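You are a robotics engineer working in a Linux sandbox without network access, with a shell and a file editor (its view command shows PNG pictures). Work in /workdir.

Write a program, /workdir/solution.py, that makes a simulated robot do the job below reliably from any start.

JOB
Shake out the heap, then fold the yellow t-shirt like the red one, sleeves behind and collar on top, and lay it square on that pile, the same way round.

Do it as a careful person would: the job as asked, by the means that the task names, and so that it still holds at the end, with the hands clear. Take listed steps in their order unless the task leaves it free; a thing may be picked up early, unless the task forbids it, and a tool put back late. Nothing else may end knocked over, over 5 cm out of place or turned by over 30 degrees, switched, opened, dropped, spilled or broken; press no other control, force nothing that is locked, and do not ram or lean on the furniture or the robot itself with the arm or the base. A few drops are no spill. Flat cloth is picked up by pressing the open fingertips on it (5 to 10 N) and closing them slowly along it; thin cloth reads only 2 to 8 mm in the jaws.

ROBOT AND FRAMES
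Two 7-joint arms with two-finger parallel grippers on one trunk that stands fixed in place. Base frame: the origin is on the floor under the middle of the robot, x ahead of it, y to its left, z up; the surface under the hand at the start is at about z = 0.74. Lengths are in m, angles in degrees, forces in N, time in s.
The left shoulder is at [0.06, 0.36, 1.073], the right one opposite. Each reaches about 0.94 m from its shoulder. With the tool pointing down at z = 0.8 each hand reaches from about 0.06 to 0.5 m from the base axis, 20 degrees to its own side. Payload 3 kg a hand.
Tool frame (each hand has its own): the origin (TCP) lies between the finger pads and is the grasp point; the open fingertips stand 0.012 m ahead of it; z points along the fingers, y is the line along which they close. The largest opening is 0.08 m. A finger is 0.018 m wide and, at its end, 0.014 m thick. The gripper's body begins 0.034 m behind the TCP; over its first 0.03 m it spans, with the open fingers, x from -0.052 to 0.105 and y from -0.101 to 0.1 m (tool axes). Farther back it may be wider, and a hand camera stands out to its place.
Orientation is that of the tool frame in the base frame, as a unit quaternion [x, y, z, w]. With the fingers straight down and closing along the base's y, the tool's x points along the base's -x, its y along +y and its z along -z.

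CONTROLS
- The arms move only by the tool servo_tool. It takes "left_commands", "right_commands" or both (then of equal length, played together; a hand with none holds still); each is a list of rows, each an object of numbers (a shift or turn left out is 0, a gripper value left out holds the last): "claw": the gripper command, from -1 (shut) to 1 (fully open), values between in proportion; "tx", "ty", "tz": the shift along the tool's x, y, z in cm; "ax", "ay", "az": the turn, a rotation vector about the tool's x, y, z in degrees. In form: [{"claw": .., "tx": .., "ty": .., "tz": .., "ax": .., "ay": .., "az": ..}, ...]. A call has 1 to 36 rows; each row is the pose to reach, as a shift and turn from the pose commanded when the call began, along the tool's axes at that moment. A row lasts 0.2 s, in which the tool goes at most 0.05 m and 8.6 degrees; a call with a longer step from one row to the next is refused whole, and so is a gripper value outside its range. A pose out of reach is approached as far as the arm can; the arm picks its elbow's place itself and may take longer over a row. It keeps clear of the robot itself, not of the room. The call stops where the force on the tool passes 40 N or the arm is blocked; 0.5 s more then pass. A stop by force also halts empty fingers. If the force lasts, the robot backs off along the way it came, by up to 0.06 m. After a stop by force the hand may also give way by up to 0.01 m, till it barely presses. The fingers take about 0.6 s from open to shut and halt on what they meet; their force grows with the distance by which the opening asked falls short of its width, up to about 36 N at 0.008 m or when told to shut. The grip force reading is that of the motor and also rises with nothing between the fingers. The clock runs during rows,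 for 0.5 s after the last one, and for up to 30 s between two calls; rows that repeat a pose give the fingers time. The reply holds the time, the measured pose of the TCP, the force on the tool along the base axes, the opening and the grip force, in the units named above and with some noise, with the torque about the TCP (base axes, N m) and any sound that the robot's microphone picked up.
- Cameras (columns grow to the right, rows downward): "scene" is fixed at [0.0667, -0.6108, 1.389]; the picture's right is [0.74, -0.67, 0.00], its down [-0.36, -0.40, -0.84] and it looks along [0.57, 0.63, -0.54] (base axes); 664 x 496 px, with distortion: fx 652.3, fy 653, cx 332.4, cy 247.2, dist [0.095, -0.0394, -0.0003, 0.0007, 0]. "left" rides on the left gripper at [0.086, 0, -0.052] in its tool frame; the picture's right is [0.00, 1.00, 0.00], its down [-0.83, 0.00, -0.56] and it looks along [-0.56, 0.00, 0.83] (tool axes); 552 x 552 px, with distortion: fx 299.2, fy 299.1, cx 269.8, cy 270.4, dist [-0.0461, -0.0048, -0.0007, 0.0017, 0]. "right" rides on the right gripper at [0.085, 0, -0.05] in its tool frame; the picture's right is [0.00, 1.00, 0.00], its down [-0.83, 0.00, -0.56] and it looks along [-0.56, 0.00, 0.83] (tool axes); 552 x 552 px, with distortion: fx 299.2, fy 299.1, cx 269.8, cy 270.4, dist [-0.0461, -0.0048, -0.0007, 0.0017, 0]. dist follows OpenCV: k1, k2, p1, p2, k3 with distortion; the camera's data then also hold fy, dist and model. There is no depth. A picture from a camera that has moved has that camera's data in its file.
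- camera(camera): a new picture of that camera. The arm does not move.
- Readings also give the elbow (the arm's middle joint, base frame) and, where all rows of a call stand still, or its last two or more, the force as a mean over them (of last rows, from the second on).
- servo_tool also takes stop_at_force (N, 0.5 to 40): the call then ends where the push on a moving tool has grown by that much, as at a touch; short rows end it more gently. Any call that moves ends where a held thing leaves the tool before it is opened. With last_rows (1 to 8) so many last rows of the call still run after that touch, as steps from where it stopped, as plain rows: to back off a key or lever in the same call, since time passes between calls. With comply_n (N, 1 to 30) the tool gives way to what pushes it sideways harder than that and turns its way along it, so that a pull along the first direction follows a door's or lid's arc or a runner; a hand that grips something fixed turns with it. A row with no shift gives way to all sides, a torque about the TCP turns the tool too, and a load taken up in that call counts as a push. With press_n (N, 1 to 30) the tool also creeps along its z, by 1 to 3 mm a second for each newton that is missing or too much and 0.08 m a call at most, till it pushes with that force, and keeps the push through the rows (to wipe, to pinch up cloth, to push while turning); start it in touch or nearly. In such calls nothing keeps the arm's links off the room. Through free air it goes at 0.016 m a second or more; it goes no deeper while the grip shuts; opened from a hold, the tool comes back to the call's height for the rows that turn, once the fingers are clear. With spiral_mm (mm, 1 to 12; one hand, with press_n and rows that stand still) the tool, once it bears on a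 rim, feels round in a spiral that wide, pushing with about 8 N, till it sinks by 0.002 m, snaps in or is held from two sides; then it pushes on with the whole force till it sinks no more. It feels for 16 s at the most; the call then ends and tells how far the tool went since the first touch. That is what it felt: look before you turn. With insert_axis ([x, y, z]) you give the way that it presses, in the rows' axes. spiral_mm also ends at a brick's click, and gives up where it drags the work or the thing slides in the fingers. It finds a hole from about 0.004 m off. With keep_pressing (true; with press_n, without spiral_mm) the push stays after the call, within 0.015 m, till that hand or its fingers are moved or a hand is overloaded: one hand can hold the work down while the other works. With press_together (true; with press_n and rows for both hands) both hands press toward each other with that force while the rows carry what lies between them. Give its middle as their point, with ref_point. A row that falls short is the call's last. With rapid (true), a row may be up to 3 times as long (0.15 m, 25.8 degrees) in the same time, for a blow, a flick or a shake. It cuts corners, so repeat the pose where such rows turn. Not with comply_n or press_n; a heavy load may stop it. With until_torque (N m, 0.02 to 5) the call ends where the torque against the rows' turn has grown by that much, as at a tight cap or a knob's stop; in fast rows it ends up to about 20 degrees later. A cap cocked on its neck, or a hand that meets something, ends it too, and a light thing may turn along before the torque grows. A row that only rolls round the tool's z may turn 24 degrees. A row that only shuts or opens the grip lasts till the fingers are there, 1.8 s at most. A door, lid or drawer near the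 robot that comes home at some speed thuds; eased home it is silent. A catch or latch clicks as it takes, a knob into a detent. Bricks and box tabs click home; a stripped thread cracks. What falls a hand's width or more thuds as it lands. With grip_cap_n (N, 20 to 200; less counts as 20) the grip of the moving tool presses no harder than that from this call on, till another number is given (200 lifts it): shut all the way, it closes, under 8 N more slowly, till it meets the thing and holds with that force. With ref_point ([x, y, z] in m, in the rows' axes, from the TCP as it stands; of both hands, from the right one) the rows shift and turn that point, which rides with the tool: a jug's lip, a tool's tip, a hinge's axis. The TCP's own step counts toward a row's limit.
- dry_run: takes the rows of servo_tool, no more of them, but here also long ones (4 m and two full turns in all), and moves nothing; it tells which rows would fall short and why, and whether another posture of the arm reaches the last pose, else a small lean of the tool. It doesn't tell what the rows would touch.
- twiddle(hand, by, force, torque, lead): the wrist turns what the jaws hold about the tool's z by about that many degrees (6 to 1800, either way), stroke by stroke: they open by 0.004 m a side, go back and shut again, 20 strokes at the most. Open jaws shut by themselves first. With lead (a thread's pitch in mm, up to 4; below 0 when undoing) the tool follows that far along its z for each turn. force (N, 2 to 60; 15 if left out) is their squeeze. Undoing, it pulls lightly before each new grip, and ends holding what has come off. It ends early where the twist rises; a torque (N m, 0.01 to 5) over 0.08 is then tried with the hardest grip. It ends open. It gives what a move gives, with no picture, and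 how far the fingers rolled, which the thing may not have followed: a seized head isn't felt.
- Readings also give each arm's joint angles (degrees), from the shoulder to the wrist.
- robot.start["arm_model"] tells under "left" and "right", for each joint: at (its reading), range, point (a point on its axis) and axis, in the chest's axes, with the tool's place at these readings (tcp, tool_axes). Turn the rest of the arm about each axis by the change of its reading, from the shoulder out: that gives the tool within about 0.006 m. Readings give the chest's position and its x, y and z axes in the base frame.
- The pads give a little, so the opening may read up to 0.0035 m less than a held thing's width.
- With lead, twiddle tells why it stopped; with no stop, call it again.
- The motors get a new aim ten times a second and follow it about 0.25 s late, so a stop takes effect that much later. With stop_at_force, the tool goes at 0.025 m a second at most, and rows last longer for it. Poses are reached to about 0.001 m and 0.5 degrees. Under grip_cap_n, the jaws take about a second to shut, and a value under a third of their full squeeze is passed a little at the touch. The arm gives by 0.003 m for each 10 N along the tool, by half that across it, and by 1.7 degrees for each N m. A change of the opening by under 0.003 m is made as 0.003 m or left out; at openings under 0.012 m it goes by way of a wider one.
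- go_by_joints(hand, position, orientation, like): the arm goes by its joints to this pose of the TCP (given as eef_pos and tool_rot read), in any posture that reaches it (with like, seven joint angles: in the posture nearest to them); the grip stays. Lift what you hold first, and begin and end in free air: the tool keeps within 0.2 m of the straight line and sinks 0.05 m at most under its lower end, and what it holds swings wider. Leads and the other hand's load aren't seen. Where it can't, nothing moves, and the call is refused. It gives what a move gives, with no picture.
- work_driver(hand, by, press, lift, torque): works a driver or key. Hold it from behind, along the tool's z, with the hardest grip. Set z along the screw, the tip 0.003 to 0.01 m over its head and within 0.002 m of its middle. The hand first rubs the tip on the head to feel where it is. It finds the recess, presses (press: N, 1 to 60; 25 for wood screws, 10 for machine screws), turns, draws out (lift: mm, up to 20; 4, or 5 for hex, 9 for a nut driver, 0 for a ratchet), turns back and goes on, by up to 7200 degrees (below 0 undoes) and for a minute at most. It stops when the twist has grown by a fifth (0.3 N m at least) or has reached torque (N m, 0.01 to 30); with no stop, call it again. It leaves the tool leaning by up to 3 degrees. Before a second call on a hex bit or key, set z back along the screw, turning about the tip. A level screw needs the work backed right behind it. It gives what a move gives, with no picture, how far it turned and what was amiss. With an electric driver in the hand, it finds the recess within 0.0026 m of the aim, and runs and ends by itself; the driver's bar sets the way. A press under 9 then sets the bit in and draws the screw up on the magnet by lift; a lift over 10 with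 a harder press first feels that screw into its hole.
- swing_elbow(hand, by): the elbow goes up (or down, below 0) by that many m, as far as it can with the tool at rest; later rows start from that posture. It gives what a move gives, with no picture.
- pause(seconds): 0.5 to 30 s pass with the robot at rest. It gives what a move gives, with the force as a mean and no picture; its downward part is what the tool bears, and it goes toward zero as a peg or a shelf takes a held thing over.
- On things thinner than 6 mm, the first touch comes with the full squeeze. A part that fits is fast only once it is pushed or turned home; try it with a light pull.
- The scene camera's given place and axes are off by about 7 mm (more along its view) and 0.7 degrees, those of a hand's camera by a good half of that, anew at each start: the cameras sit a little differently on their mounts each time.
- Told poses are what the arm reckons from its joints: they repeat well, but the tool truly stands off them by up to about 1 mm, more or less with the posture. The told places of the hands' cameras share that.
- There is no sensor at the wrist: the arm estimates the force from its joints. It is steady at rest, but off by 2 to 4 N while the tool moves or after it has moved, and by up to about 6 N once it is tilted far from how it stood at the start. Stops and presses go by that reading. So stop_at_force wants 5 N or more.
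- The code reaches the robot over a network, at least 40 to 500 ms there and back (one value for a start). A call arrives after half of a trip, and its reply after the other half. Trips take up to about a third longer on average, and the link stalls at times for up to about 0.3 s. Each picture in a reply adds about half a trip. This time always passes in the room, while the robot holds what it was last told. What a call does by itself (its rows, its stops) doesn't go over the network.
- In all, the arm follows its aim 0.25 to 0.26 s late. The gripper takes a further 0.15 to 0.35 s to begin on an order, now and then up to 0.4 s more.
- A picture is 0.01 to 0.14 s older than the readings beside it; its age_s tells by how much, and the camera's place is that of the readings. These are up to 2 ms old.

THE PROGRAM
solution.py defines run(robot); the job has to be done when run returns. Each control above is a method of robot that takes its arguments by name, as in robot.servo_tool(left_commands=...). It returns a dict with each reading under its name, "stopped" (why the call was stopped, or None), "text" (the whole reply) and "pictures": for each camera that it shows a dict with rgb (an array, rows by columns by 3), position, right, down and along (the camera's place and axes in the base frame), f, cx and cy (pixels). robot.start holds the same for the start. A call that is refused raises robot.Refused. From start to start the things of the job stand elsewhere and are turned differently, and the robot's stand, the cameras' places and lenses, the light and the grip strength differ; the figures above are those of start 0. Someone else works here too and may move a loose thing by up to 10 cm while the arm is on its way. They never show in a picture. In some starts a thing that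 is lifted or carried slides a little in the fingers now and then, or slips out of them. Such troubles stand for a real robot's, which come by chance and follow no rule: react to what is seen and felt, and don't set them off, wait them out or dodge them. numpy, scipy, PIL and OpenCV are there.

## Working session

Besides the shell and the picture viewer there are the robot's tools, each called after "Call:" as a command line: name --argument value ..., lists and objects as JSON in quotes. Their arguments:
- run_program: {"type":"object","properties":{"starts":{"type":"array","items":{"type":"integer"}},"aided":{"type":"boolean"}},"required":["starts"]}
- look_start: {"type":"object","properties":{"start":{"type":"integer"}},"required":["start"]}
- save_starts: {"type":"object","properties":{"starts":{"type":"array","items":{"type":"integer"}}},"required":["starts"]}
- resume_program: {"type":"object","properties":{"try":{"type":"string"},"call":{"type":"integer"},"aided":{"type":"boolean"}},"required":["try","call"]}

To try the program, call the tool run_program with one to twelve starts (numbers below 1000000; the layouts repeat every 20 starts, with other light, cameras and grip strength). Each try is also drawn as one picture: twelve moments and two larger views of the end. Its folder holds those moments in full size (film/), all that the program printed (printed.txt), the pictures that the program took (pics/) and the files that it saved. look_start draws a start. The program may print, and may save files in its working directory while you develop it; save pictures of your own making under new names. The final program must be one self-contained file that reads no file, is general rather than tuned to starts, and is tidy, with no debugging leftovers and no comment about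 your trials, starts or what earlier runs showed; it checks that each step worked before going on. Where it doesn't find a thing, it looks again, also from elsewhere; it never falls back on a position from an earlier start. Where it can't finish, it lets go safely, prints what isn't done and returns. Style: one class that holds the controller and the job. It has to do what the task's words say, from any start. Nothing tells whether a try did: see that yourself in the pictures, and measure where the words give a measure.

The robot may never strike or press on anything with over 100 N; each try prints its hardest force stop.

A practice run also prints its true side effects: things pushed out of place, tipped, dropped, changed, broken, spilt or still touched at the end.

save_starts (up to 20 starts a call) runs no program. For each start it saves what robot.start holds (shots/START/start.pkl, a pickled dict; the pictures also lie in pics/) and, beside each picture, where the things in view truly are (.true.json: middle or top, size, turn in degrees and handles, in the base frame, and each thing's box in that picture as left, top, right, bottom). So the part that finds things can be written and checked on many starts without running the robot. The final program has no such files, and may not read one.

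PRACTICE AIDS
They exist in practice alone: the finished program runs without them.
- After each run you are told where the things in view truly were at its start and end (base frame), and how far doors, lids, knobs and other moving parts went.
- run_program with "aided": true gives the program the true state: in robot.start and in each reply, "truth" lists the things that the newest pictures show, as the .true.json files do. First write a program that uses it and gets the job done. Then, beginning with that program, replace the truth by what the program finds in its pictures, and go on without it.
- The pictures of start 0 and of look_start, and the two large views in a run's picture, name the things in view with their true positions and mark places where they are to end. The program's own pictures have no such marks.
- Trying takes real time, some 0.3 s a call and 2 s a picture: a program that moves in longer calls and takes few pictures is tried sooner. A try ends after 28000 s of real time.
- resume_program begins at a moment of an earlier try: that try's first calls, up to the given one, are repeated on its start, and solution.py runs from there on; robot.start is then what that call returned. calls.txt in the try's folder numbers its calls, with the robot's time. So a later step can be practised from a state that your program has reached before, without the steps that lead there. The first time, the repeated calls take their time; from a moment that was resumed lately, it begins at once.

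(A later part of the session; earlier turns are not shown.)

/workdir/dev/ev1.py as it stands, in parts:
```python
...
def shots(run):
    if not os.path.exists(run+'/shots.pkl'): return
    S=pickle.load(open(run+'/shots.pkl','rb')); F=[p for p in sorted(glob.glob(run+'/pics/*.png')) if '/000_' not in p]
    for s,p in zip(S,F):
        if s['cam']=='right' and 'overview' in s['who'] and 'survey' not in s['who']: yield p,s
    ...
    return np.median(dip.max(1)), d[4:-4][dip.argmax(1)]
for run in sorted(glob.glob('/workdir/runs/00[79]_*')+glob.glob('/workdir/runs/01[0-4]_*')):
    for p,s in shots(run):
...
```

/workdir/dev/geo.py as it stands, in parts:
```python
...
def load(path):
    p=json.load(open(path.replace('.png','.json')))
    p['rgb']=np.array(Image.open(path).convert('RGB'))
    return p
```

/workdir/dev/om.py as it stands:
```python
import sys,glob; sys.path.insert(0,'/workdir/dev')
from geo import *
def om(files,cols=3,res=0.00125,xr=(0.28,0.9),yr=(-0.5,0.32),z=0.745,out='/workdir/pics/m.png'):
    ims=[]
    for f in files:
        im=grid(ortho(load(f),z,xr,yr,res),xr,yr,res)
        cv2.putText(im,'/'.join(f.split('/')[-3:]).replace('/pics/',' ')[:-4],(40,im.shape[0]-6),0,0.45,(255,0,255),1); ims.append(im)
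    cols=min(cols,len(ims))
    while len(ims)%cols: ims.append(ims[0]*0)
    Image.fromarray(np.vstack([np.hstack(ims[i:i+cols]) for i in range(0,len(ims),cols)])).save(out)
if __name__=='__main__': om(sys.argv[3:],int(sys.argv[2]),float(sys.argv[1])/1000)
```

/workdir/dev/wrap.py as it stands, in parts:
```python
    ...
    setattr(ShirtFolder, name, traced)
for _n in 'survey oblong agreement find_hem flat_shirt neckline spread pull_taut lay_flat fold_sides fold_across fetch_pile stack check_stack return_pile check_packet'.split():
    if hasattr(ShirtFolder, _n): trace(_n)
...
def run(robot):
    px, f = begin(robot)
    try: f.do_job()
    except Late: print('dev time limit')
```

```bash
cd /workdir; for s in 22 37 23 34 25 28 35 39 30; do echo "== $s $(grep survey runs/020_start$s/log.txt | tail -1)"; grep -E "STOP|reach|REFUSED|short" runs/020_start$s/log.txt | grep -v "changed by as much" | grep -v "^  !" | cut -c1-330 | head -8; done
```

```text
== 22   = survey  [0.256,0.838,0.312]
47 pinch/flap/fold_sides t=92.2 r=758 L[0.385,0.208,0.755] F[2.2,0.3,-0.4] g1.6 STOP stopped in row 15 (left hand): the force on the tool passed its limit at 40 N (the readings are from after the stop); the commande
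59 pinch/flap/fold_across t=116.5 r=925 L[0.299,0.07,0.828] F[3.4,0.8,-2.6] g40.8 R[0.308,-0.089,0.827] F[0.7,0.1,0.0] g40.8 STOP stopped in row 9 (left hand): the arm was blocked (arm near the other arm); the commanded pose is now the measured one
== 37   = survey  [0.358,0.938,0.264]
67 pinch/flap/fold_across t=149.8 r=1455 L[0.42,0.07,0.758] F[-0.6,-1.8,3.5] g3.7 R[0.413,-0.069,0.758] F[0.4,0.9,3.9] g4.1 STOP stopped in row 15 (right hand): the arm was blocked (forearm on the other arm); the commanded pose is now the measured one
89 stack t=196.2 r=1843 L[0.631,0.067,0.763] F[-1.4,0.3,4.2] g8.5 R[0.63,-0.068,0.76] F[-1.5,0.5,1.7] g3.3 STOP stopped in row 1 (left hand): the arm was blocked (forearm on the other arm); the commanded pose is now the measured one
== 23   = survey  [0.270,0.840,0.260]
63 pinch/flap/fold_across t=137.1 r=1239 L[0.32,0.056,0.758] F[0.3,3.0,1.9] g23.2 R[0.327,-0.088,0.759] F[0.7,0.1,1.2] g27.8 STOP stopped in row 9 (right hand): the arm was blocked (forearm on the other arm); the commanded pose is now the measured one
67 pinch/flap/fold_across t=145.8 r=1316 L[0.319,0.072,0.841] F[0.7,2.5,-2.2] g40.6 R[0.332,-0.098,0.841] F[1.8,-0.3,-1.3] g40.9 STOP stopped in row 8 (left hand): the arm was blocked (arm near the other arm); the commanded pose is now the measured one
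== 34   = survey  [0.264,0.842,0.266]
64 flap/fold_across t=131.8 r=1158 L[0.332,0.066,0.767] F[-0.2,-0.5,-0.2] g2.0 R[0.334,-0.074,0.767] F[0.3,0.0,0.3] g3.2 STOP stopped in row 2 (right hand): the arm was blocked; the commanded pose is now the measured one
== 25   = survey  [0.260,0.830,0.260]
43 spread/lay_flat t=91.9 r=724 L[0.362,-0.156,1.164] F[1.5,-1.3,0.9] g3.4 R[0.642,-0.236,1.165] F[-3.3,-0.3,0.5] g3.7  left hand out of reach, approached as far as the arm can: row 8 (row 8: the arm would meet the other arm; short by 0.033 m and 6.0 degrees)
44 put_down/spread/lay_flat t=95.4 r=756 L[0.373,-0.156,1.164] F[1.7,-0.2,0.4] g3.4 R[0.643,-0.224,1.164] F[-2.8,-1.5,0.1] g3.7  left hand out of reach, approached as far as the arm can: row 1 (row 1: the arm would meet the other arm; short by 0.022 m and 0.0 degrees)
76 spread/lay_flat t=171.9 r=2043 L[0.357,-0.158,1.163] F[1.9,-1.3,0.1] g3.7 R[0.644,-0.238,1.165] F[-0.7,-1.2,-0.1] g3.7  left hand out of reach, approached as far as the arm can: row 8 (row 8: the arm would meet the other arm; short by 0.029 m and 6.0 degrees)
81 pinch/spread/lay_flat t=187.7 r=2127 L[0.358,-0.133,0.932] F[0.2,0.1,0.1] g39.7 R[0.741,-0.211,0.94] F[-0.1,0.1,-0.2] g40.0 STOP stopped in row 9 (right hand): the force on the tool passed its limit at 40 N (the readings are from after the stop); the commande
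84 pinch/spread/lay_flat t=194.4 r=2134 L[0.352,-0.132,0.929] F[0.0,-1.6,-1.9] g39.7 R[0.742,-0.211,0.94] F[-0.1,-1.7,-1.3] g40.0 STOP stopped in row 9 (right hand): the force on the tool passed its limit at 40 N (the readings are from after the stop); the commande
== 28   = survey  [0.270,0.840,0.218]
12 let_go/pinch/spread t=21.3 r=164 L[0.431,-0.096,0.858] F[-0.2,0.6,0.2] g33.9 R[0.557,-0.239,0.875] F[-1.6,2.6,0.8] g33.9  left hand out of reach, approached as far as the arm can: row 8 (row 8: the arm would meet the other arm; short by 0.013 m and 0.0 degrees)
18 spread/lay_flat t=36.2 r=309 L[0.435,-0.099,0.824] F[-0.2,-0.7,-0.2] g2.9 R[0.548,-0.234,0.858] F[-1.6,1.1,0.7] g3.0  left hand out of reach, approached as far as the arm can: row 2 (row 2: the arm would meet the other arm; short by 0.032 m and 0.0 degrees)
23 pinch/spread/lay_flat t=48.7 r=380 L[0.457,-0.045,0.864] F[1.8,4.2,-2.7] g40.0 R[0.596,-0.241,0.865] F[0.4,-0.3,-0.9] g40.0 STOP stopped in row 9 (left hand): the arm was blocked (arm near the other arm); the commanded pose is now the measured one left hand out of reach, approached as far as the arm can: row 8 (row 8: the arm
== 35   = survey  [0.264,0.836,0.208]
12 spread/lay_flat t=17.6 r=171 L[0.43,-0.109,0.843] F[-1.1,-0.7,-0.9] g3.3 R[0.551,-0.251,0.857] F[0.0,0.3,0.4] g5.1  left hand out of reach, approached as far as the arm can: row 2 (row 2: the arm would meet the other arm; short by 0.012 m and 0.0 degrees)
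13 put_down/spread/lay_flat t=19.1 r=200 L[0.435,-0.11,0.85] F[-2.1,-1.6,-2.3] g3.3 R[0.552,-0.24,0.873] F[-0.1,-0.3,-0.7] g5.1  left hand out of reach, approached as far as the arm can: row 1 (row 1: the arm would meet the other arm; short by 0.021 m and 0.0 degrees)
14 let_go/put_down/spread t=21.3 r=231 L[0.435,-0.109,0.878] F[-1.2,-1.6,-0.9] g34.2 R[0.551,-0.24,0.923] F[0.6,0.4,-1.2] g33.9  left hand out of reach, approached as far as the arm can: row 6 (row 6: the arm would meet the other arm; short by 0.022 m and 0.0 degrees)
20 spread/lay_flat t=33.8 r=331 L[0.41,-0.086,0.822] F[-0.4,-2.5,0.1] g3.6 R[0.589,-0.232,0.858] F[-0.9,0.1,-1.4] g5.1  left hand out of reach, approached as far as the arm can: row 2 (row 2: the arm would meet the other arm; short by 0.034 m and 0.0 degrees)
21 put_down/spread/lay_flat t=36.1 r=360 L[0.423,-0.085,0.837] F[-1.1,-0.5,-0.4] g3.6 R[0.589,-0.23,0.874] F[-0.3,0.5,-1.2] g5.1  left hand out of reach, approached as far as the arm can: row 1 (row 1: the arm would meet the other arm; short by 0.023 m and 0.0 degrees)
41 spread/lay_flat t=85.8 r=792 L[0.652,0.218,1.174] F[0.8,-4.0,-3.1] g4.5 R[0.652,-0.264,1.175] F[2.4,5.0,-1.9] g3.9 STOP stopped in row 5 (left hand): the force on the tool passed its limit at 40 N (the readings are from after the stop); the commanded
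52 spread/lay_flat t=110.5 r=1328 L[0.689,0.216,1.154] F[0.0,-4.1,-1.0] g6.3 R[0.69,-0.279,1.152] F[0.3,1.4,0.0] g2.7 STOP stopped in row 6 (left hand): the force on the tool passed its limit at 40 N (the readings are from after the stop); the commanded
57 pinch/spread/lay_flat t=121.3 r=1496 L[0.632,0.244,0.973] F[-23.9,3.7,4.4] g39.9 R[0.603,-0.244,0.997] F[-0.1,-3.7,-2.7] g39.9 STOP stopped in row 5 (left hand): the force on the tool passed its limit at 196 N (the readings are from after the stop); the commande
== 39   = survey  [0.306,0.884,0.206]
28 spread/lay_flat t=72.0 r=675 L[0.683,0.231,0.782] F[-2.5,-0.4,-3.0] g3.4 R[0.684,-0.287,0.782] F[2.7,-0.5,-2.4] g0.0 STOP stopped in row 16 (left hand): the force on the tool passed its limit at 40 N (the readings are from after the stop); the commande
== 30   = survey  [0.264,0.846,0.324]
35 spread/lay_flat t=74.2 r=759 L[0.346,-0.188,1.163] F[2.1,0.5,-1.9] g2.5 R[0.669,-0.239,1.16] F[-2.1,0.9,1.1] g1.3  left hand out of reach, approached as far as the arm can: row 9 (row 9: the arm would meet the other arm; short by 0.052 m and 9.0 degrees)
36 put_down/spread/lay_flat t=77.5 r=782 L[0.363,-0.187,1.164] F[0.0,0.3,-0.4] g2.5 R[0.665,-0.226,1.161] F[-0.6,0.2,-0.2] g1.3  left hand out of reach, approached as far as the arm can: row 1 (row 1: the arm would meet the other arm; short by 0.021 m and 0.0 degrees)
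40 pinch/spread/lay_flat t=86.5 r=822 L[0.315,-0.133,0.934] F[0.7,-0.7,-1.4] g39.5 R[0.741,-0.188,0.947] F[-4.9,-2.4,0.3] g40.0 STOP stopped in row 10 (right hand): the force on the tool passed its limit at 44 N (the readings are from after the stop); the command
43 pinch/spread/lay_flat t=93.0 r=832 L[0.317,-0.132,0.934] F[-1.7,-1.1,-1.0] g39.5 R[0.741,-0.188,0.948] F[-0.6,-0.9,-1.3] g40.0 STOP stopped in row 10 (right hand): the force on the tool passed its limit at 50 N (the readings are from after the stop); the command
```

```bash
cd /workdir; for s in 20 21 22 37 23 34 25 27 28 35 39 30; do echo "== $s $(grep agreement runs/020_start$s/log.txt | awk '{printf "%s ", $3}') | $(grep '= spread' runs/020_start$s/log.txt | awk '{printf "%s%s ", $3, ($4=="None"?"X":"")}')"; done
```

```text
== 20 4 [left,yellow] 6 [left,yellow] 10 [left,yellow] 11 [right,yellow] 14 [left,yellow] 15 [right,yellow] 18 [left,yellow] 20 [left,yellow] 22 [left,yellow] 24 [left,yellow]  | [inward] [outward] 
== 21 4 [left,yellow] 6 [left,yellow] 10 [left,yellow] 11 [right,yellow] 14 [left,yellow] 15 [right,yellow] 18 [left,yellow] 20 [left,yellow]  | [inward] [outward] 
== 22 4 [left,yellow] 6 [left,yellow] 10 [left,yellow] 11 [right,yellow] 14 [left,yellow] 15 [right,yellow]  | [inward] [outward] 
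== 37 4 [left,yellow] 6 [left,yellow] 10 [left,yellow] 11 [right,yellow] 13 [right,yellow] 16 [left,yellow] 17 [right,yellow] 20 [left,yellow] 24 [right,red] 27 [left,yellow]  | [inward] [outward] 
== 23 5 [left,yellow] 7 [left,yellow] 11 [left,yellow] 12 [right,yellow] 15 [left,yellow] 16 [right,yellow] 19 [left,yellow]  | [inward] [outward] 
== 34 5 [left,yellow] 7 [left,yellow] 11 [left,yellow] 12 [right,yellow] 15 [left,yellow] 16 [right,yellow] 19 [left,yellow]  | [inward] [outward] 
== 25 5 [left,yellow] 7 [left,yellow] 9 [left,yellow] 12 [left,yellow] 14 [left,yellow] 16 [left,yellow] 19 [left,yellow] 23 [right,yellow] 25 [left,yellow] 27 [left,yellow] 29 [left,yellow] 31 [left,yellow] 33 [left,yellow]  | [inward] [outward]X [outward] [sideways]X [inward] [outward] [sideways]X [inward] [inward] [outward]X [outward]X [outward]X 
== 27 4 [left,yellow] 6 [left,yellow] 8 [left,yellow] 11 [left,yellow] 13 [left,yellow] 17 [left,yellow] 18 [right,yellow] 21 [left,yellow] 22 [right,yellow] 25 [left,yellow]  | [inward]X [inward] [outward] [sideways] [outward] 
== 28 5 [left,yellow] 7 [left,yellow] 10 [right,yellow] 12 [right,yellow] 14 [right,yellow] 16 [right,yellow] 18 [right,yellow] 20 [right,yellow] 22 [right,yellow] 24 [right,yellow] 26 [right,yellow] 28 [right,yellow] 30 [right,yellow] 32 [right,yellow] 34 [right,yellow]  | [inward]X [inward]X [inward]X [inward]X [inward]X [inward]X [inward]X [inward]X [inward]X [inward]X [inward]X [inward]X [inward]X [inward]X [inward]X 
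== 35 5 [left,yellow] 7 [left,yellow] 9 [left,yellow] 11 [left,yellow] 13 [left,yellow] 16 [right,yellow] 18 [left,yellow] 20 [left,yellow] 22 [left,yellow] 24 [left,yellow]  | [inward]X [inward]X [inward] [inward]X [inward]X [inward] [outward]X [inward] [outward] [outward] 
== 39 5 [left,yellow] 7 [left,yellow]  | [inward] [outward]X 
== 30 4 [left,yellow] 6 [left,yellow] 9 [left,yellow] 13 [right,yellow] 15 [right,yellow] 17 [right,yellow] 19 [right,yellow] 21 [left,yellow] 23 [left,yellow] 25 [left,yellow] 27 [left,yellow] 30 [left,yellow] 32 [left,yellow] 34 [left,yellow]  | [inward] [outward] [sideways]X [inward]X [inward]X [inward]X [inward] [inward]X [inward] [inward] [outward] [sideways] [outward]X [outward]X 
```

```bash
cd /workdir; for s in 20 21 22 37 23 34 25 27 28 35 39 30; do echo "== $s $(grep '= agreement' runs/020_start$s/log.txt | awk '{printf "%s ", $4}')"; done; cut -c1-260 runs/020_start39/log.txt | sed -n 14,60p
```

```text
== 20 0.900 0.911 0.880 0.917 0.926 0.927 0.921 0.922 0.934 0.938 
== 21 0.955 0.942 0.782 0.920 0.799 0.903 0.966 0.948 
== 22 0.928 0.971 0.943 0.880 0.920 0.922 
== 37 0.964 0.973 0.926 0.873 0.916 0.891 0.875 0.932 0.995 0.944 
== 23 0.960 0.931 0.846 0.955 0.825 0.922 0.960 
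== 34 0.932 0.907 0.961 0.902 0.917 0.930 0.921 
== 25 0.844 0.951 0.944 0.911 0.838 0.908 0.939 0.866 0.886 0.933 0.939 0.936 0.865 
== 27 0.945 0.970 0.943 0.897 0.838 0.918 0.934 0.984 0.932 0.930 
== 28 0.820 0.815 0.604 0.592 0.587 0.588 0.588 0.590 0.588 0.589 0.595 0.590 0.586 0.591 0.591 
== 35 0.959 0.934 0.972 0.936 0.853 0.926 0.919 0.881 0.918 0.873 
== 39 0.923 0.926 
== 30 0.921 0.892 0.856 0.901 0.905 0.904 0.899 0.949 0.940 0.901 0.908 0.824 0.854 0.852 
9 pinch/spread/lay_flat t=15.9 r=35 L[0.474,-0.111,0.771] F[-1.1,-0.2,-0.1] g39.9 R[0.599,-0.257,0.77] F[-1.0,-3.3,-3.0] g39.9 
10 CAM 5 left agreement/pinch/spread 0.2 top 0.847 [[0.603, -0.194, 0.741], [0.531, -0.204, 0.741], [0.475, -0.101, 0.741], [0.579, -0.276, 0.741]] [0.44, -0.177, 0.745]
  = agreement [left,yellow] 0.923
11 pinch/spread/lay_flat t=21.3 r=149 L[0.473,-0.112,0.755] F[-3.8,-1.2,7.7] g6.1 R[0.6,-0.257,0.757] F[-1.1,-3.9,4.8] g6.8 
12 spread/lay_flat t=25.1 r=237 L[0.507,0.063,1.166] F[-0.7,0.0,-1.3] g4.9 R[0.505,-0.125,1.166] F[0.1,-1.4,-2.7] g6.5 
13 pull_taut/spread/lay_flat t=31.5 r=348 L[0.506,0.185,1.169] F[-0.6,-2.9,-1.1] g4.9 R[0.505,-0.243,1.169] F[0.9,2.0,-2.4] g6.1 STOP stopped in row 14 (left hand): the force on the tool changed by as much as was asked; the commanded pose now lies on the row's
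  = pull_taut  0.416
14 spread/lay_flat t=33.5 r=378 L[0.507,0.179,1.189] F[-0.7,-0.3,-1.6] g4.9 R[0.508,-0.238,1.189] F[-1.0,-1.6,-3.0] g6.1 
15 spread/lay_flat t=37.4 r=428 L[0.365,0.178,0.771] F[-0.3,-0.8,-0.9] g4.9 R[0.366,-0.237,0.771] F[-0.3,0.1,-2.8] g6.1 
16 let_go/spread/lay_flat t=40.0 r=457 L[0.365,0.179,0.892] F[-0.2,0.4,-1.6] g39.9 R[0.365,-0.238,0.89] F[0.3,-2.8,-4.4] g40.3 
  = spread [inward] [[0.365,0.178],[0.366,-0.237]]
17 look/see_shirt/lay_flat t=43.1 r=462 L[0.4,0.44,1.099] F[0.1,-0.9,-1.2] g80.2 R[0.546,-0.069,1.23] F[-2.4,-1.4,-0.7] g80.2 
18 CAM 6 right look/see_shirt/lay_flat 0.64 top 0.773 [[0.614, -0.212, 0.742], [0.609, 0.103, 0.748], [0.364, 0.174, 0.754], [0.402, -0.269, 0.756]] [0.475, -0.036, 0.742]
  = flat_shirt  None
  = find_hem  [{at=[0.612,-0.218] sharp=0.614},{at=[0.61,0.094] sharp=0.646}]
19 pinch/spread/lay_flat t=46.9 r=469 L[0.595,0.079,0.771] F[-0.1,0.3,0.0] g39.9 R[0.597,-0.203,0.77] F[-0.9,-2.3,-3.3] g39.9 
20 CAM 7 left agreement/pinch/spread 0.64 top 0.773 [[0.614, -0.212, 0.742], [0.609, 0.103, 0.748], [0.364, 0.174, 0.754], [0.402, -0.269, 0.756]] [0.475, -0.036, 0.742]
  = agreement [left,yellow] 0.926
21 pinch/spread/lay_flat t=51.7 r=503 L[0.595,0.079,0.755] F[-3.2,2.9,7.9] g8.7 R[0.598,-0.202,0.754] F[-1.4,-2.2,6.9] g4.9 
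22 spread/lay_flat t=54.4 r=533 L[0.505,0.11,1.165] F[0.1,-0.7,-1.5] g3.4 R[0.505,-0.168,1.166] F[-1.7,-2.1,-1.8] g4.6 
23 pull_taut/spread/lay_flat t=56.6 r=547 L[0.506,0.129,1.166] F[0.2,-2.0,-1.6] g3.4 R[0.505,-0.186,1.167] F[-2.3,0.7,-3.4] g4.6 STOP stopped in row 3 (right hand): the force on the tool changed by as much as was asked; the commanded pose now lies on the row's
24 pull_taut/spread/lay_flat t=58.5 r=558 L[0.506,0.136,1.167] F[-0.8,-3.7,-2.6] g3.4 R[0.505,-0.194,1.167] F[0.2,-0.2,-2.4] g4.2 STOP stopped in row 2 (right hand): the force on the tool changed by as much as was asked; the commanded pose now lies on the row'
25 pull_taut/spread/lay_flat t=60.1 r=574 L[0.506,0.143,1.166] F[-0.4,0.3,-2.2] g3.4 R[0.505,-0.2,1.167] F[0.6,-1.9,-2.9] g0.0 STOP stopped in row 2 (right hand): the force on the tool changed by as much as was asked; the commanded pose now lies on the row's l
26 pull_taut/spread/lay_flat t=65.1 r=604 L[0.505,0.24,1.17] F[0.7,-1.2,-0.5] g3.4 R[0.505,-0.298,1.17] F[1.7,-1.0,-1.3] g0.0 
  = pull_taut  0.526
27 spread/lay_flat t=67.8 r=628 L[0.506,0.235,1.19] F[0.3,-0.1,-0.3] g3.4 R[0.507,-0.293,1.189] F[-1.7,-1.3,-0.4] g0.0 
28 spread/lay_flat t=72.0 r=675 L[0.683,0.231,0.782] F[-2.5,-0.4,-3.0] g3.4 R[0.684,-0.287,0.782] F[2.7,-0.5,-2.4] g0.0 STOP stopped in row 16 (left hand): the force on the tool passed its limit at 40 N (the readings are from after the stop); the commande
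29 put_down/spread/lay_flat t=75.0 r=706 L[0.683,0.141,0.819] F[0.4,1.1,-0.8] g3.4 R[0.682,-0.232,0.82] F[-2.2,-1.8,-1.9] g0.0 
30 let_go/put_down/spread t=77.9 r=742 L[0.683,0.14,0.939] F[-0.8,0.7,-1.1] g34.6 R[0.682,-0.232,0.941] F[0.5,-2.2,-2.6] g33.8 
  = spread [outward] None
31 look/see_shirt/lay_flat t=82.0 r=746 L[0.4,0.439,1.102] F[1.6,0.2,-1.1] g79.8 R[0.546,-0.068,1.228] F[-0.7,-2.7,-3.3] g80.2 
32 CAM 8 right look/see_shirt/lay_flat 0.28 top 0.079 [[0.752, 0.24, 0.042], [0.766, 0.492, 0.007], [0.757, 0.305, 0.005], [0.562, 0.291, 0.001]] [0.757, 0.227, 0.002]
33 look/see_shirt/lay_flat t=84.7 r=749 L[0.4,0.44,1.1] F[0.7,-0.4,-0.5] g79.8 R[0.497,0.011,1.229] F[-0.3,-2.1,-2.6] g80.2 
34 CAM 9 right look/see_shirt/lay_flat 0.28 top 0.079 [[0.752, 0.24, 0.042], [0.766, 0.492, 0.007], [0.757, 0.305, 0.005], [0.562, 0.291, 0.001]] [0.757, 0.227, 0.002]
35 look/see_shirt/lay_flat t=87.8 r=754 L[0.4,0.44,1.1] F[0.0,1.2,-1.3] g79.8 R[0.545,-0.369,1.23] F[-1.1,-2.1,-2.2] g80.2 
36 CAM 10 right look/see_shirt/lay_flat 0.28 top 0.079 [[0.752, 0.24, 0.042], [0.766, 0.492, 0.007], [0.757, 0.305, 0.005], [0.562, 0.291, 0.001]] [0.757, 0.227, 0.002]
  = flat_shirt  None
  = find_hem  None
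  ! lay_flat the yellow shirt is out of reach
37  t=90.9 r=758 L[0.4,0.44,1.1] F[-0.5,0.6,0.3] g79.8 R[0.4,-0.439,1.1] F[1.4,-2.1,-3.4] g80.2 
```

```bash
cd /workdir; cat > dev/ov.py <<'EOF'
"""ov.py cols res run:pattern... -> montage of the overview pictures (see_shirt etc.) of runs; run[:a-b] picks by position"""
import sys,glob,pickle; sys.path.insert(0,'/workdir/dev')
from om import om
def files(run,want=('see_shirt','check_stack')):
    S=pickle.load(open(run+'/shots.pkl','rb')); F=[p for p in sorted(glob.glob(run+'/pics/*.png')) if '/000_' not in p]
    return [p for s,p in zip(S,F) if any(w in s['who'] for w in want)]
if __name__=='__main__':
    out=[]
    for a in sys.argv[3:]:
        r,_,sl=a.partition(':'); F=files('/workdir/runs/'+r.replace('_','_start'))
        if sl: lo,hi=sl.split(','); F=F[int(lo) if lo else None:int(hi) if hi else None]
        out+=F
    import os
    om(out,int(sys.argv[1]),float(sys.argv[2])/1000,(0.22,0.86),eval(os.environ.get('YR','(-0.36,0.28)')))
EOF
python3 dev/ov.py 6 2 020_20:2,8 020_21:2, 020_37:2,
```

```text
(no output)
```

View /workdir/pics/m.png

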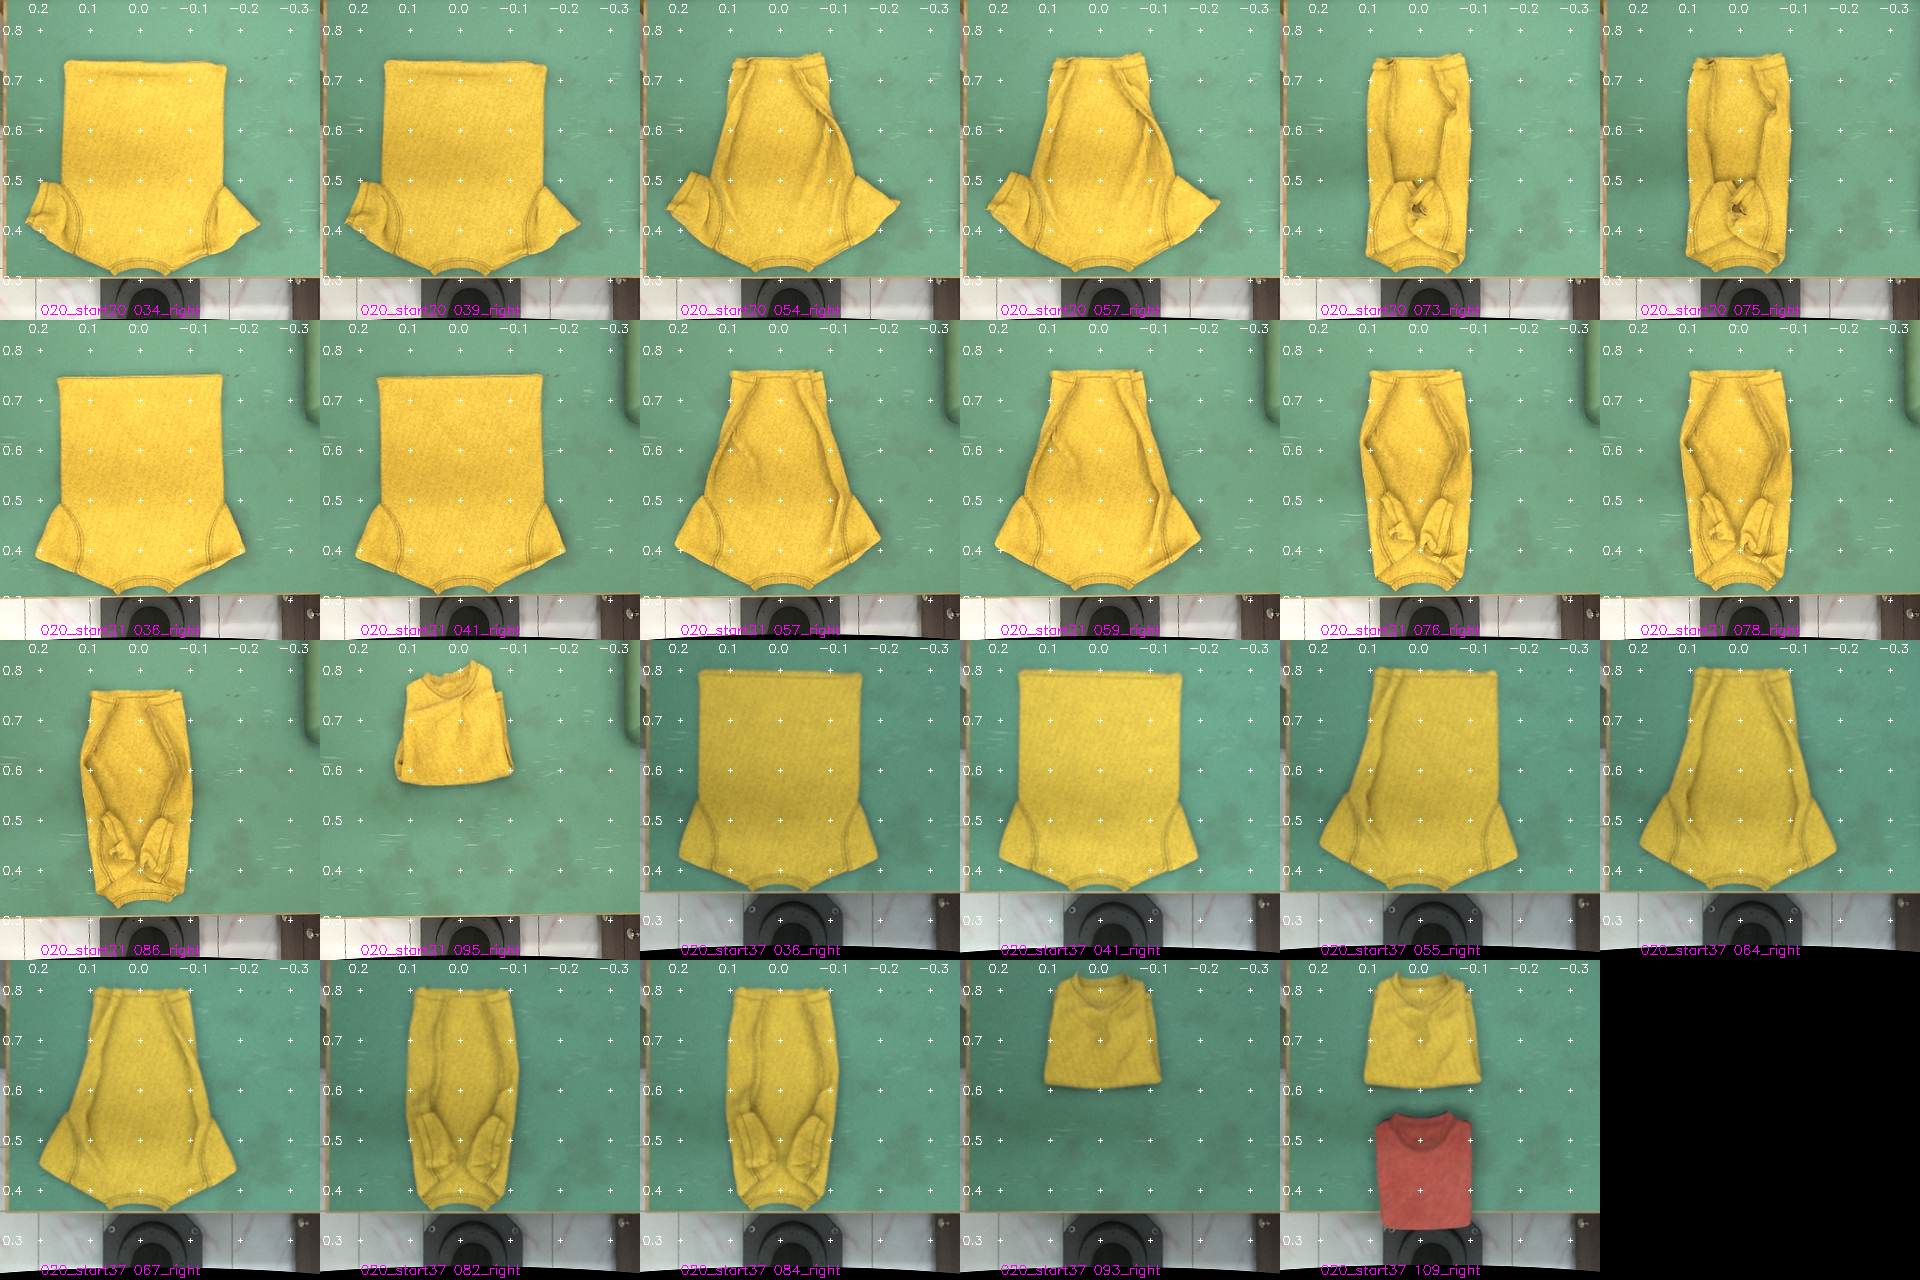

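```bash
cd /workdir; head -c 1200 runs/020_start35/calls.txt; echo; ls runs/020_start35/film; cut -c1-250 runs/020_start35/log.txt | grep -v CAM | sed -n '/^3[6-9] /,/^6[0-2] /p' | head -50; python3 -c "
import pickle; s=pickle.load(open('shots/0/start.pkl','rb')); print(s['arm_model']); print(s.keys())"
```

```text
1 2.8 s servo_tool
2 2.9 s camera
3 4.8 s servo_tool
4 4.9 s camera
5 6.6 s servo_tool
6 6.7 s camera
7 8.9 s servo_tool
8 9.0 s camera
9 11.8 s servo_tool
10 11.9 s camera
11 16.1 s servo_tool
12 17.6 s servo_tool
13 19.1 s servo_tool
14 21.3 s servo_tool
15 24.7 s servo_tool
16 24.8 s camera
17 27.8 s servo_tool
18 27.9 s camera
19 32.1 s servo_tool
20 33.8 s servo_tool
21 36.1 s servo_tool
22 39.7 s servo_tool
23 43.0 s servo_tool
24 43.1 s camera
25 46.1 s servo_tool
26 46.2 s camera
27 50.4 s servo_tool
28 53.9 s servo_tool
29 57.9 s servo_tool
30 59.5 s servo_tool
31 63.3 s servo_tool
32 65.9 s servo_tool
33 68.5 s servo_tool
34 68.6 s camera
35 72.2 s servo_tool
36 72.2 s camera
37 76.4 s servo_tool
38 78.9 s servo_tool
39 82.5 s servo_tool
40 84.1 s servo_tool
41 85.8 s servo_tool
42 88.5 s servo_tool
43 90.7 s servo_tool
44 93.5 s servo_tool
45 93.6 s camera
46 96.2 s servo_tool
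47 96.3 s camera
48 100.5 s servo_tool
49 103.8 s servo_tool
50 107.0 s servo_tool
51 108.6 s servo_tool
52 110.5 s servo_tool
53 113.8 s servo_tool
54 116.0 s servo_tool
55 119.0 s servo_tool
56 119.1 s camera
57 121.3 s servo_tool
58 124.1 s servo_tool
59 124.2 s camera
60 126.5 s servo_tool
61 1
00_0s.png
01_18s.png
02_40s.png
03_54s.png
04_72s.png
05_91s.png
06_110s.png
07_134s.png
08_161s.png
09_183s.png
10_216s.png
11_249s.png
37 pinch/spread/lay_flat t=76.4 r=693 L[0.306,0.105,0.755] F[-0.8,-1.3,3.6] g4.5 R[0.513,-0.212,0.754] F[-0.2,-1.6,9.3] g4.2 
38 spread/lay_flat t=78.9 r=720 L[0.463,0.159,1.167] F[-1.4,-2.3,-2.1] g4.5 R[0.464,-0.215,1.168] F[0.8,-0.4,0.3] g3.9 
39 pull_taut/spread/lay_flat t=82.5 r=757 L[0.464,0.223,1.169] F[-2.1,-3.9,-1.1] g4.5 R[0.464,-0.278,1.169] F[-0.3,3.0,0.0] g3.9 STOP stopped in row 8 (right hand): the force on the tool changed by as much as was asked; the commanded pose now lies on
  = pull_taut  0.489
40 spread/lay_flat t=84.1 r=775 L[0.464,0.217,1.191] F[-1.8,-3.8,-1.1] g4.5 R[0.465,-0.272,1.191] F[-0.7,1.3,-0.9] g3.9 
41 spread/lay_flat t=85.8 r=792 L[0.652,0.218,1.174] F[0.8,-4.0,-3.1] g4.5 R[0.652,-0.264,1.175] F[2.4,5.0,-1.9] g3.9 STOP stopped in row 5 (left hand): the force on the tool passed its limit at 40 N (the readings are from after the stop); the comman
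42 put_down/spread/lay_flat t=88.5 r=827 L[0.65,0.141,0.822] F[-1.3,-0.4,-0.1] g4.5 R[0.649,-0.232,0.824] F[-0.9,-0.4,0.1] g3.9 
43 let_go/put_down/spread t=90.7 r=848 L[0.649,0.141,0.943] F[-1.3,-1.9,-0.5] g34.5 R[0.648,-0.232,0.944] F[0.4,-0.1,-0.2] g33.9 
  = spread [inward] None
44 look/see_shirt/lay_flat t=93.5 r=858 L[0.4,0.439,1.099] F[-1.2,-1.3,-0.5] g79.8 R[0.503,-0.067,1.229] F[-0.4,0.6,0.6] g79.5 
  = flat_shirt  None
  = find_hem  None
46 pinch/spread/lay_flat t=96.2 r=874 L[0.629,0.165,0.771] F[-0.9,-1.1,0.1] g39.6 R[0.684,-0.246,0.77] F[0.2,0.0,1.4] g39.6 
  = agreement [left,yellow] 0.853
48 pinch/spread/lay_flat t=100.5 r=996 L[0.629,0.164,0.754] F[-2.8,-2.4,8.1] g6.6 R[0.684,-0.246,0.757] F[-1.8,-0.7,8.0] g7.8 
49 spread/lay_flat t=103.8 r=1093 L[0.467,0.177,1.166] F[-1.1,-2.6,-0.8] g6.3 R[0.464,-0.232,1.167] F[0.4,-0.1,-0.9] g2.7 
50 pull_taut/spread/lay_flat t=107.0 r=1189 L[0.465,0.23,1.168] F[-0.4,-4.6,0.0] g6.3 R[0.465,-0.285,1.169] F[-0.1,2.8,-0.4] g2.7 STOP stopped in row 7 (right hand): the force on the tool changed by as much as was asked; the commanded pose now lies o
  = pull_taut  0.503
51 spread/lay_flat t=108.6 r=1252 L[0.464,0.224,1.191] F[-1.2,-3.6,-0.8] g6.3 R[0.464,-0.279,1.189] F[0.4,2.1,-0.8] g2.7 
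52 spread/lay_flat t=110.5 r=1328 L[0.689,0.216,1.154] F[0.0,-4.1,-1.0] g6.3 R[0.69,-0.279,1.152] F[0.3,1.4,0.0] g2.7 STOP stopped in row 6 (left hand): the force on the tool passed its limit at 40 N (the readings are from after the stop); the comman
53 put_down/spread/lay_flat t=113.8 r=1434 L[0.661,0.143,0.821] F[-1.6,-1.2,-0.2] g6.3 R[0.665,-0.227,0.821] F[-0.2,0.7,-0.2] g2.7 
54 let_go/put_down/spread t=116.0 r=1485 L[0.661,0.143,0.941] F[-1.0,-0.6,-1.1] g34.2 R[0.665,-0.228,0.94] F[-0.2,0.3,-0.7] g33.6 
  = spread [inward] None
55 look/see_shirt/lay_flat t=119.0 r=1489 L[0.4,0.441,1.1] F[-1.6,-1.7,-0.8] g80.1 R[0.504,-0.067,1.231] F[0.2,0.1,-0.8] g79.8 
  = flat_shirt  None
  = find_hem  None
57 pinch/spread/lay_flat t=121.3 r=1496 L[0.632,0.244,0.973] F[-23.9,3.7,4.4] g39.9 R[0.603,-0.244,0.997] F[-0.1,-3.7,-2.7] g39.9 STOP stopped in row 5 (left hand): the force on the tool passed its limit at 196 N (the readings are from after the stop
  ! spread a move was cut short
58 look/see_shirt/lay_flat t=124.1 r=1499 L[0.404,0.439,1.108] F[-0.2,0.7,0.3] g80.1 R[0.501,-0.061,1.232] F[-0.3,0.0,-0.2] g79.8 
  = flat_shirt  None
  = find_hem  None
60 pinch/spread/lay_flat t=126.5 r=1518 L[0.401,0.44,1.1] F[-2.3,-0.7,-0.4] g80.1 R[0.646,-0.25,0.769] F[0.2,-0.1,0.8] g39.9 
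{'left': {'at': [32.21, -1.2, 4.14, 126.57, 0.01, 54.59, 36.24], 'range': [[-164.0, 164.0], [-99.0, 99.0], [-164.0, 164.0], [6.0, 174.0], [-164.0, 164.0], [-33.0, 179.0], [-209.0, 119.0]], 'point': [[0.06, 0.36, 0.0], [0.06, 0.36, 0.0], [0.0544, 0.3635, 0.3159], [0.1208, 0.3146, 0.3176], [0.4116, 0.1009, 0.1626], [0.4116, 0.1009, 0.1626], [0.4826, 0.0489, 0.0556]], 'axis': [[0.0, 0.0, -1.0], [0.533, 0.8461, 0.0], [0.0177, -0.0111, -0.9998], [0.5927, 0.8054, 0.0015], [-0.6572, 0.4825, 0.579], [0.5926, 0.8055, 0.0013], [-0.0012, -0.0008, 1.0]], 'slides': [False, False, False, False, False, False, False], 'tcp': [0.4828, 0.049, -0.0444], 'tool_axes': [[-1.0, 0.0018, -0.0012], [0.0018, 1.0, 0.0008], [0.0012, 0.0008, -1.0]]}, 'right': {'at': [-5.97, -20.4, -0.25, 142.04, -0.14, 58.32, -6.17], 'range': [[-164.0, 164.0], [-99.0, 99.0], [-164.0, 164.0], [6.0, 174.0], [-164.0, 164.0], [-33.0, 179.0], [-209.0, 119.0]], 'point': [[0.06, -0.36, 0.0], [0.06, -0.36, 0.0], [-0.0495, -0.3485, 0.2962], [0.0273, -0.357, 0.3249], [0.3954, -0.3968, 0.1937], [0.3954, -0.3968, 0.1937], [0.4829, -0.4063, 0.0868]], 'axis': [[0.0, 0.0, 1.0], [0.104, 0.9946, 0.0], [-0.3466, 0.0363, 0.9373], [0.1082, 0.9941, 0.0015], [0.8464, -0.0913, -0.5246], [0.1069, 0.9943, -0.0006], [0.0006, -0.0007, -1.0]], 'slides': [False, False, False, False, False, False, False], 'tcp': [0.483, -0.4063, -0.0132], 'tool_axes': [[-1.0, -0.0006, -0.0006], [-0.0006, 1.0, -0.0007], [0.0006, -0.0007, -1.0]]}}
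dict_keys(['stopped', 'text', 'time', 'left_eef_pos', 'left_tool_rot', 'left_contact_force', 'left_ft_torque', 'left_finger_gap', 'left_grasp_force', 'left_joint angles', 'left_elbow', 'right_eef_pos', 'right_tool_rot', 'right_contact_force', 'right_ft_torque', 'right_finger_gap', 'right_grasp_force', 'right_joint angles', 'right_elbow', 'chest position', 'chest axes', 'pictures', 'arm_model'])
```

View /workdir/runs/020_start35/film.png

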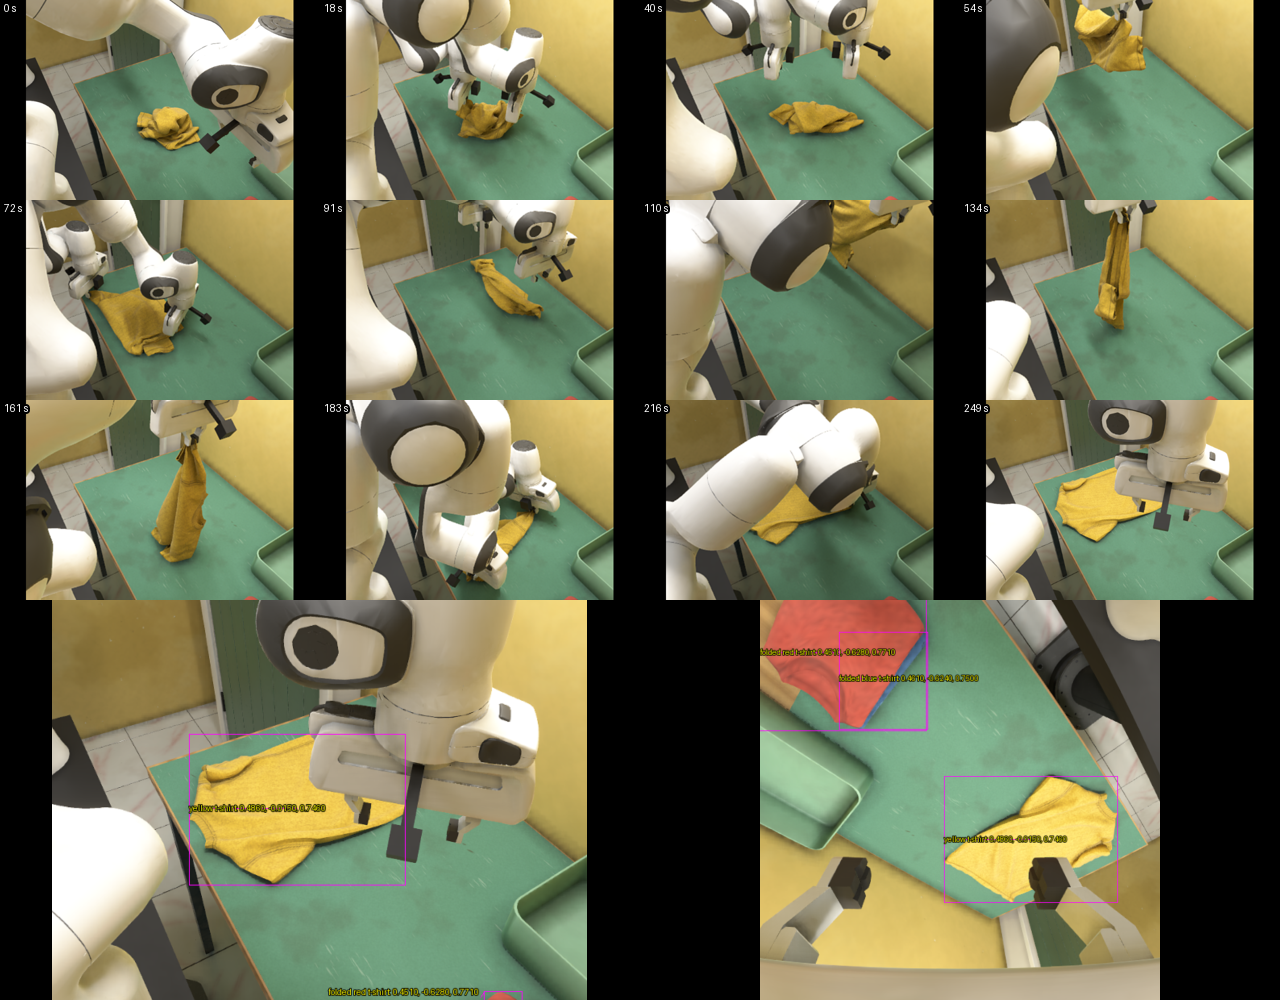

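```bash
cd /workdir; grep -E "STOP" runs/020_start35/log.txt | grep -v "changed by" | cut -c1-200; grep -A3 -B3 "t=121.3" runs/020_start35/log.txt | cut -c1-120; python3 dev/mont.py 660 3 runs/020_start35/pics/000_scene.png runs/020_start35/pics/000_left.png runs/020_start35/pics/002_right.png runs/020_start39/pics/000_scene.png runs/020_start39/pics/000_left.png $(ls runs/020_start39/pics/*_right.png | tail -2 | head -1); cat dev/mont.py
```

```text
41 spread/lay_flat t=85.8 r=792 L[0.652,0.218,1.174] F[0.8,-4.0,-3.1] g4.5 R[0.652,-0.264,1.175] F[2.4,5.0,-1.9] g3.9 STOP stopped in row 5 (left hand): the force on the tool passed its limit at 40 N 
52 spread/lay_flat t=110.5 r=1328 L[0.689,0.216,1.154] F[0.0,-4.1,-1.0] g6.3 R[0.69,-0.279,1.152] F[0.3,1.4,0.0] g2.7 STOP stopped in row 6 (left hand): the force on the tool passed its limit at 40 N 
57 pinch/spread/lay_flat t=121.3 r=1496 L[0.632,0.244,0.973] F[-23.9,3.7,4.4] g39.9 R[0.603,-0.244,0.997] F[-0.1,-3.7,-2.7] g39.9 STOP stopped in row 5 (left hand): the force on the tool passed its li
73 pull_taut/spread/lay_flat t=157.6 r=1966 L[0.464,0.168,1.168] F[-1.6,-2.1,-1.1] g0.0 R[0.465,-0.223,1.169] F[-0.9,1.4,-1.0] g2.4 STOP stopped in row 6 (left hand): the held thing left the tool; the
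76 spread/lay_flat t=167.1 r=2075 L[0.627,0.238,0.786] F[-0.4,-3.4,-1.7] g0.0 R[0.628,-0.292,0.784] F[-0.1,0.8,-0.6] g2.4 STOP stopped in row 16 (left hand): the force on the tool passed its limit at 
111 pinch/spread/lay_flat t=245.6 r=2507 L[0.63,0.233,0.963] F[-1.7,-2.6,-2.3] g39.9 R[0.656,-0.169,0.984] F[1.2,-1.1,-1.8] g39.6 STOP stopped in row 6 (left hand): the force on the tool passed its li
112 look/see_shirt/lay_flat t=246.3 r=2508 L[0.63,0.233,0.963] F[-0.9,-0.5,-1.7] g69.6 R[0.656,-0.169,0.986] F[-0.5,0.1,-0.4] g39.6 STOP stopped in row 1 (left hand): the force on the tool passed its 
56 CAM 14 right look/see_shirt/lay_flat 0.33 top 0.793 [[0.637, -0.263, 0.744], [0.702, -0.091, 0.746], [0.662, 0.179, 0
  = flat_shirt  None
  = find_hem  None
57 pinch/spread/lay_flat t=121.3 r=1496 L[0.632,0.244,0.973] F[-23.9,3.7,4.4] g39.9 R[0.603,-0.244,0.997] F[-0.1,-3.7,-2
  ! spread a move was cut short
58 look/see_shirt/lay_flat t=124.1 r=1499 L[0.404,0.439,1.108] F[-0.2,0.7,0.3] g80.1 R[0.501,-0.061,1.232] F[-0.3,0.0,-0
59 CAM 15 right look/see_shirt/lay_flat 0.33 top 0.793 [[0.637, -0.263, 0.744], [0.702, -0.091, 0.746], [0.662, 0.179, 0
import sys,glob,os
from PIL import Image,ImageDraw
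def mont(files,out,w=552,cols=3):
    ims=[Image.open(f).convert('RGB') for f in files]
    h=max(int(im.size[1]*w/im.size[0]) for im in ims)
    cols=min(cols,len(ims)); rows=(len(ims)+cols-1)//cols
    M=Image.new('RGB',(w*cols,h*rows))
    for i,(f,im) in enumerate(zip(files,ims)):
        im=im.resize((w,int(im.size[1]*w/im.size[0])),Image.LANCZOS)
        ImageDraw.Draw(im).text((3,3),'/'.join(f.split('/')[-3:]).replace('/pics/',' '),fill=(255,0,255))
        M.paste(im,((i%cols)*w,(i//cols)*h))
    M.save(out)
if __name__=='__main__':
    mont(sys.argv[3:],'/workdir/pics/m.png',int(sys.argv[1]),int(sys.argv[2]))
```

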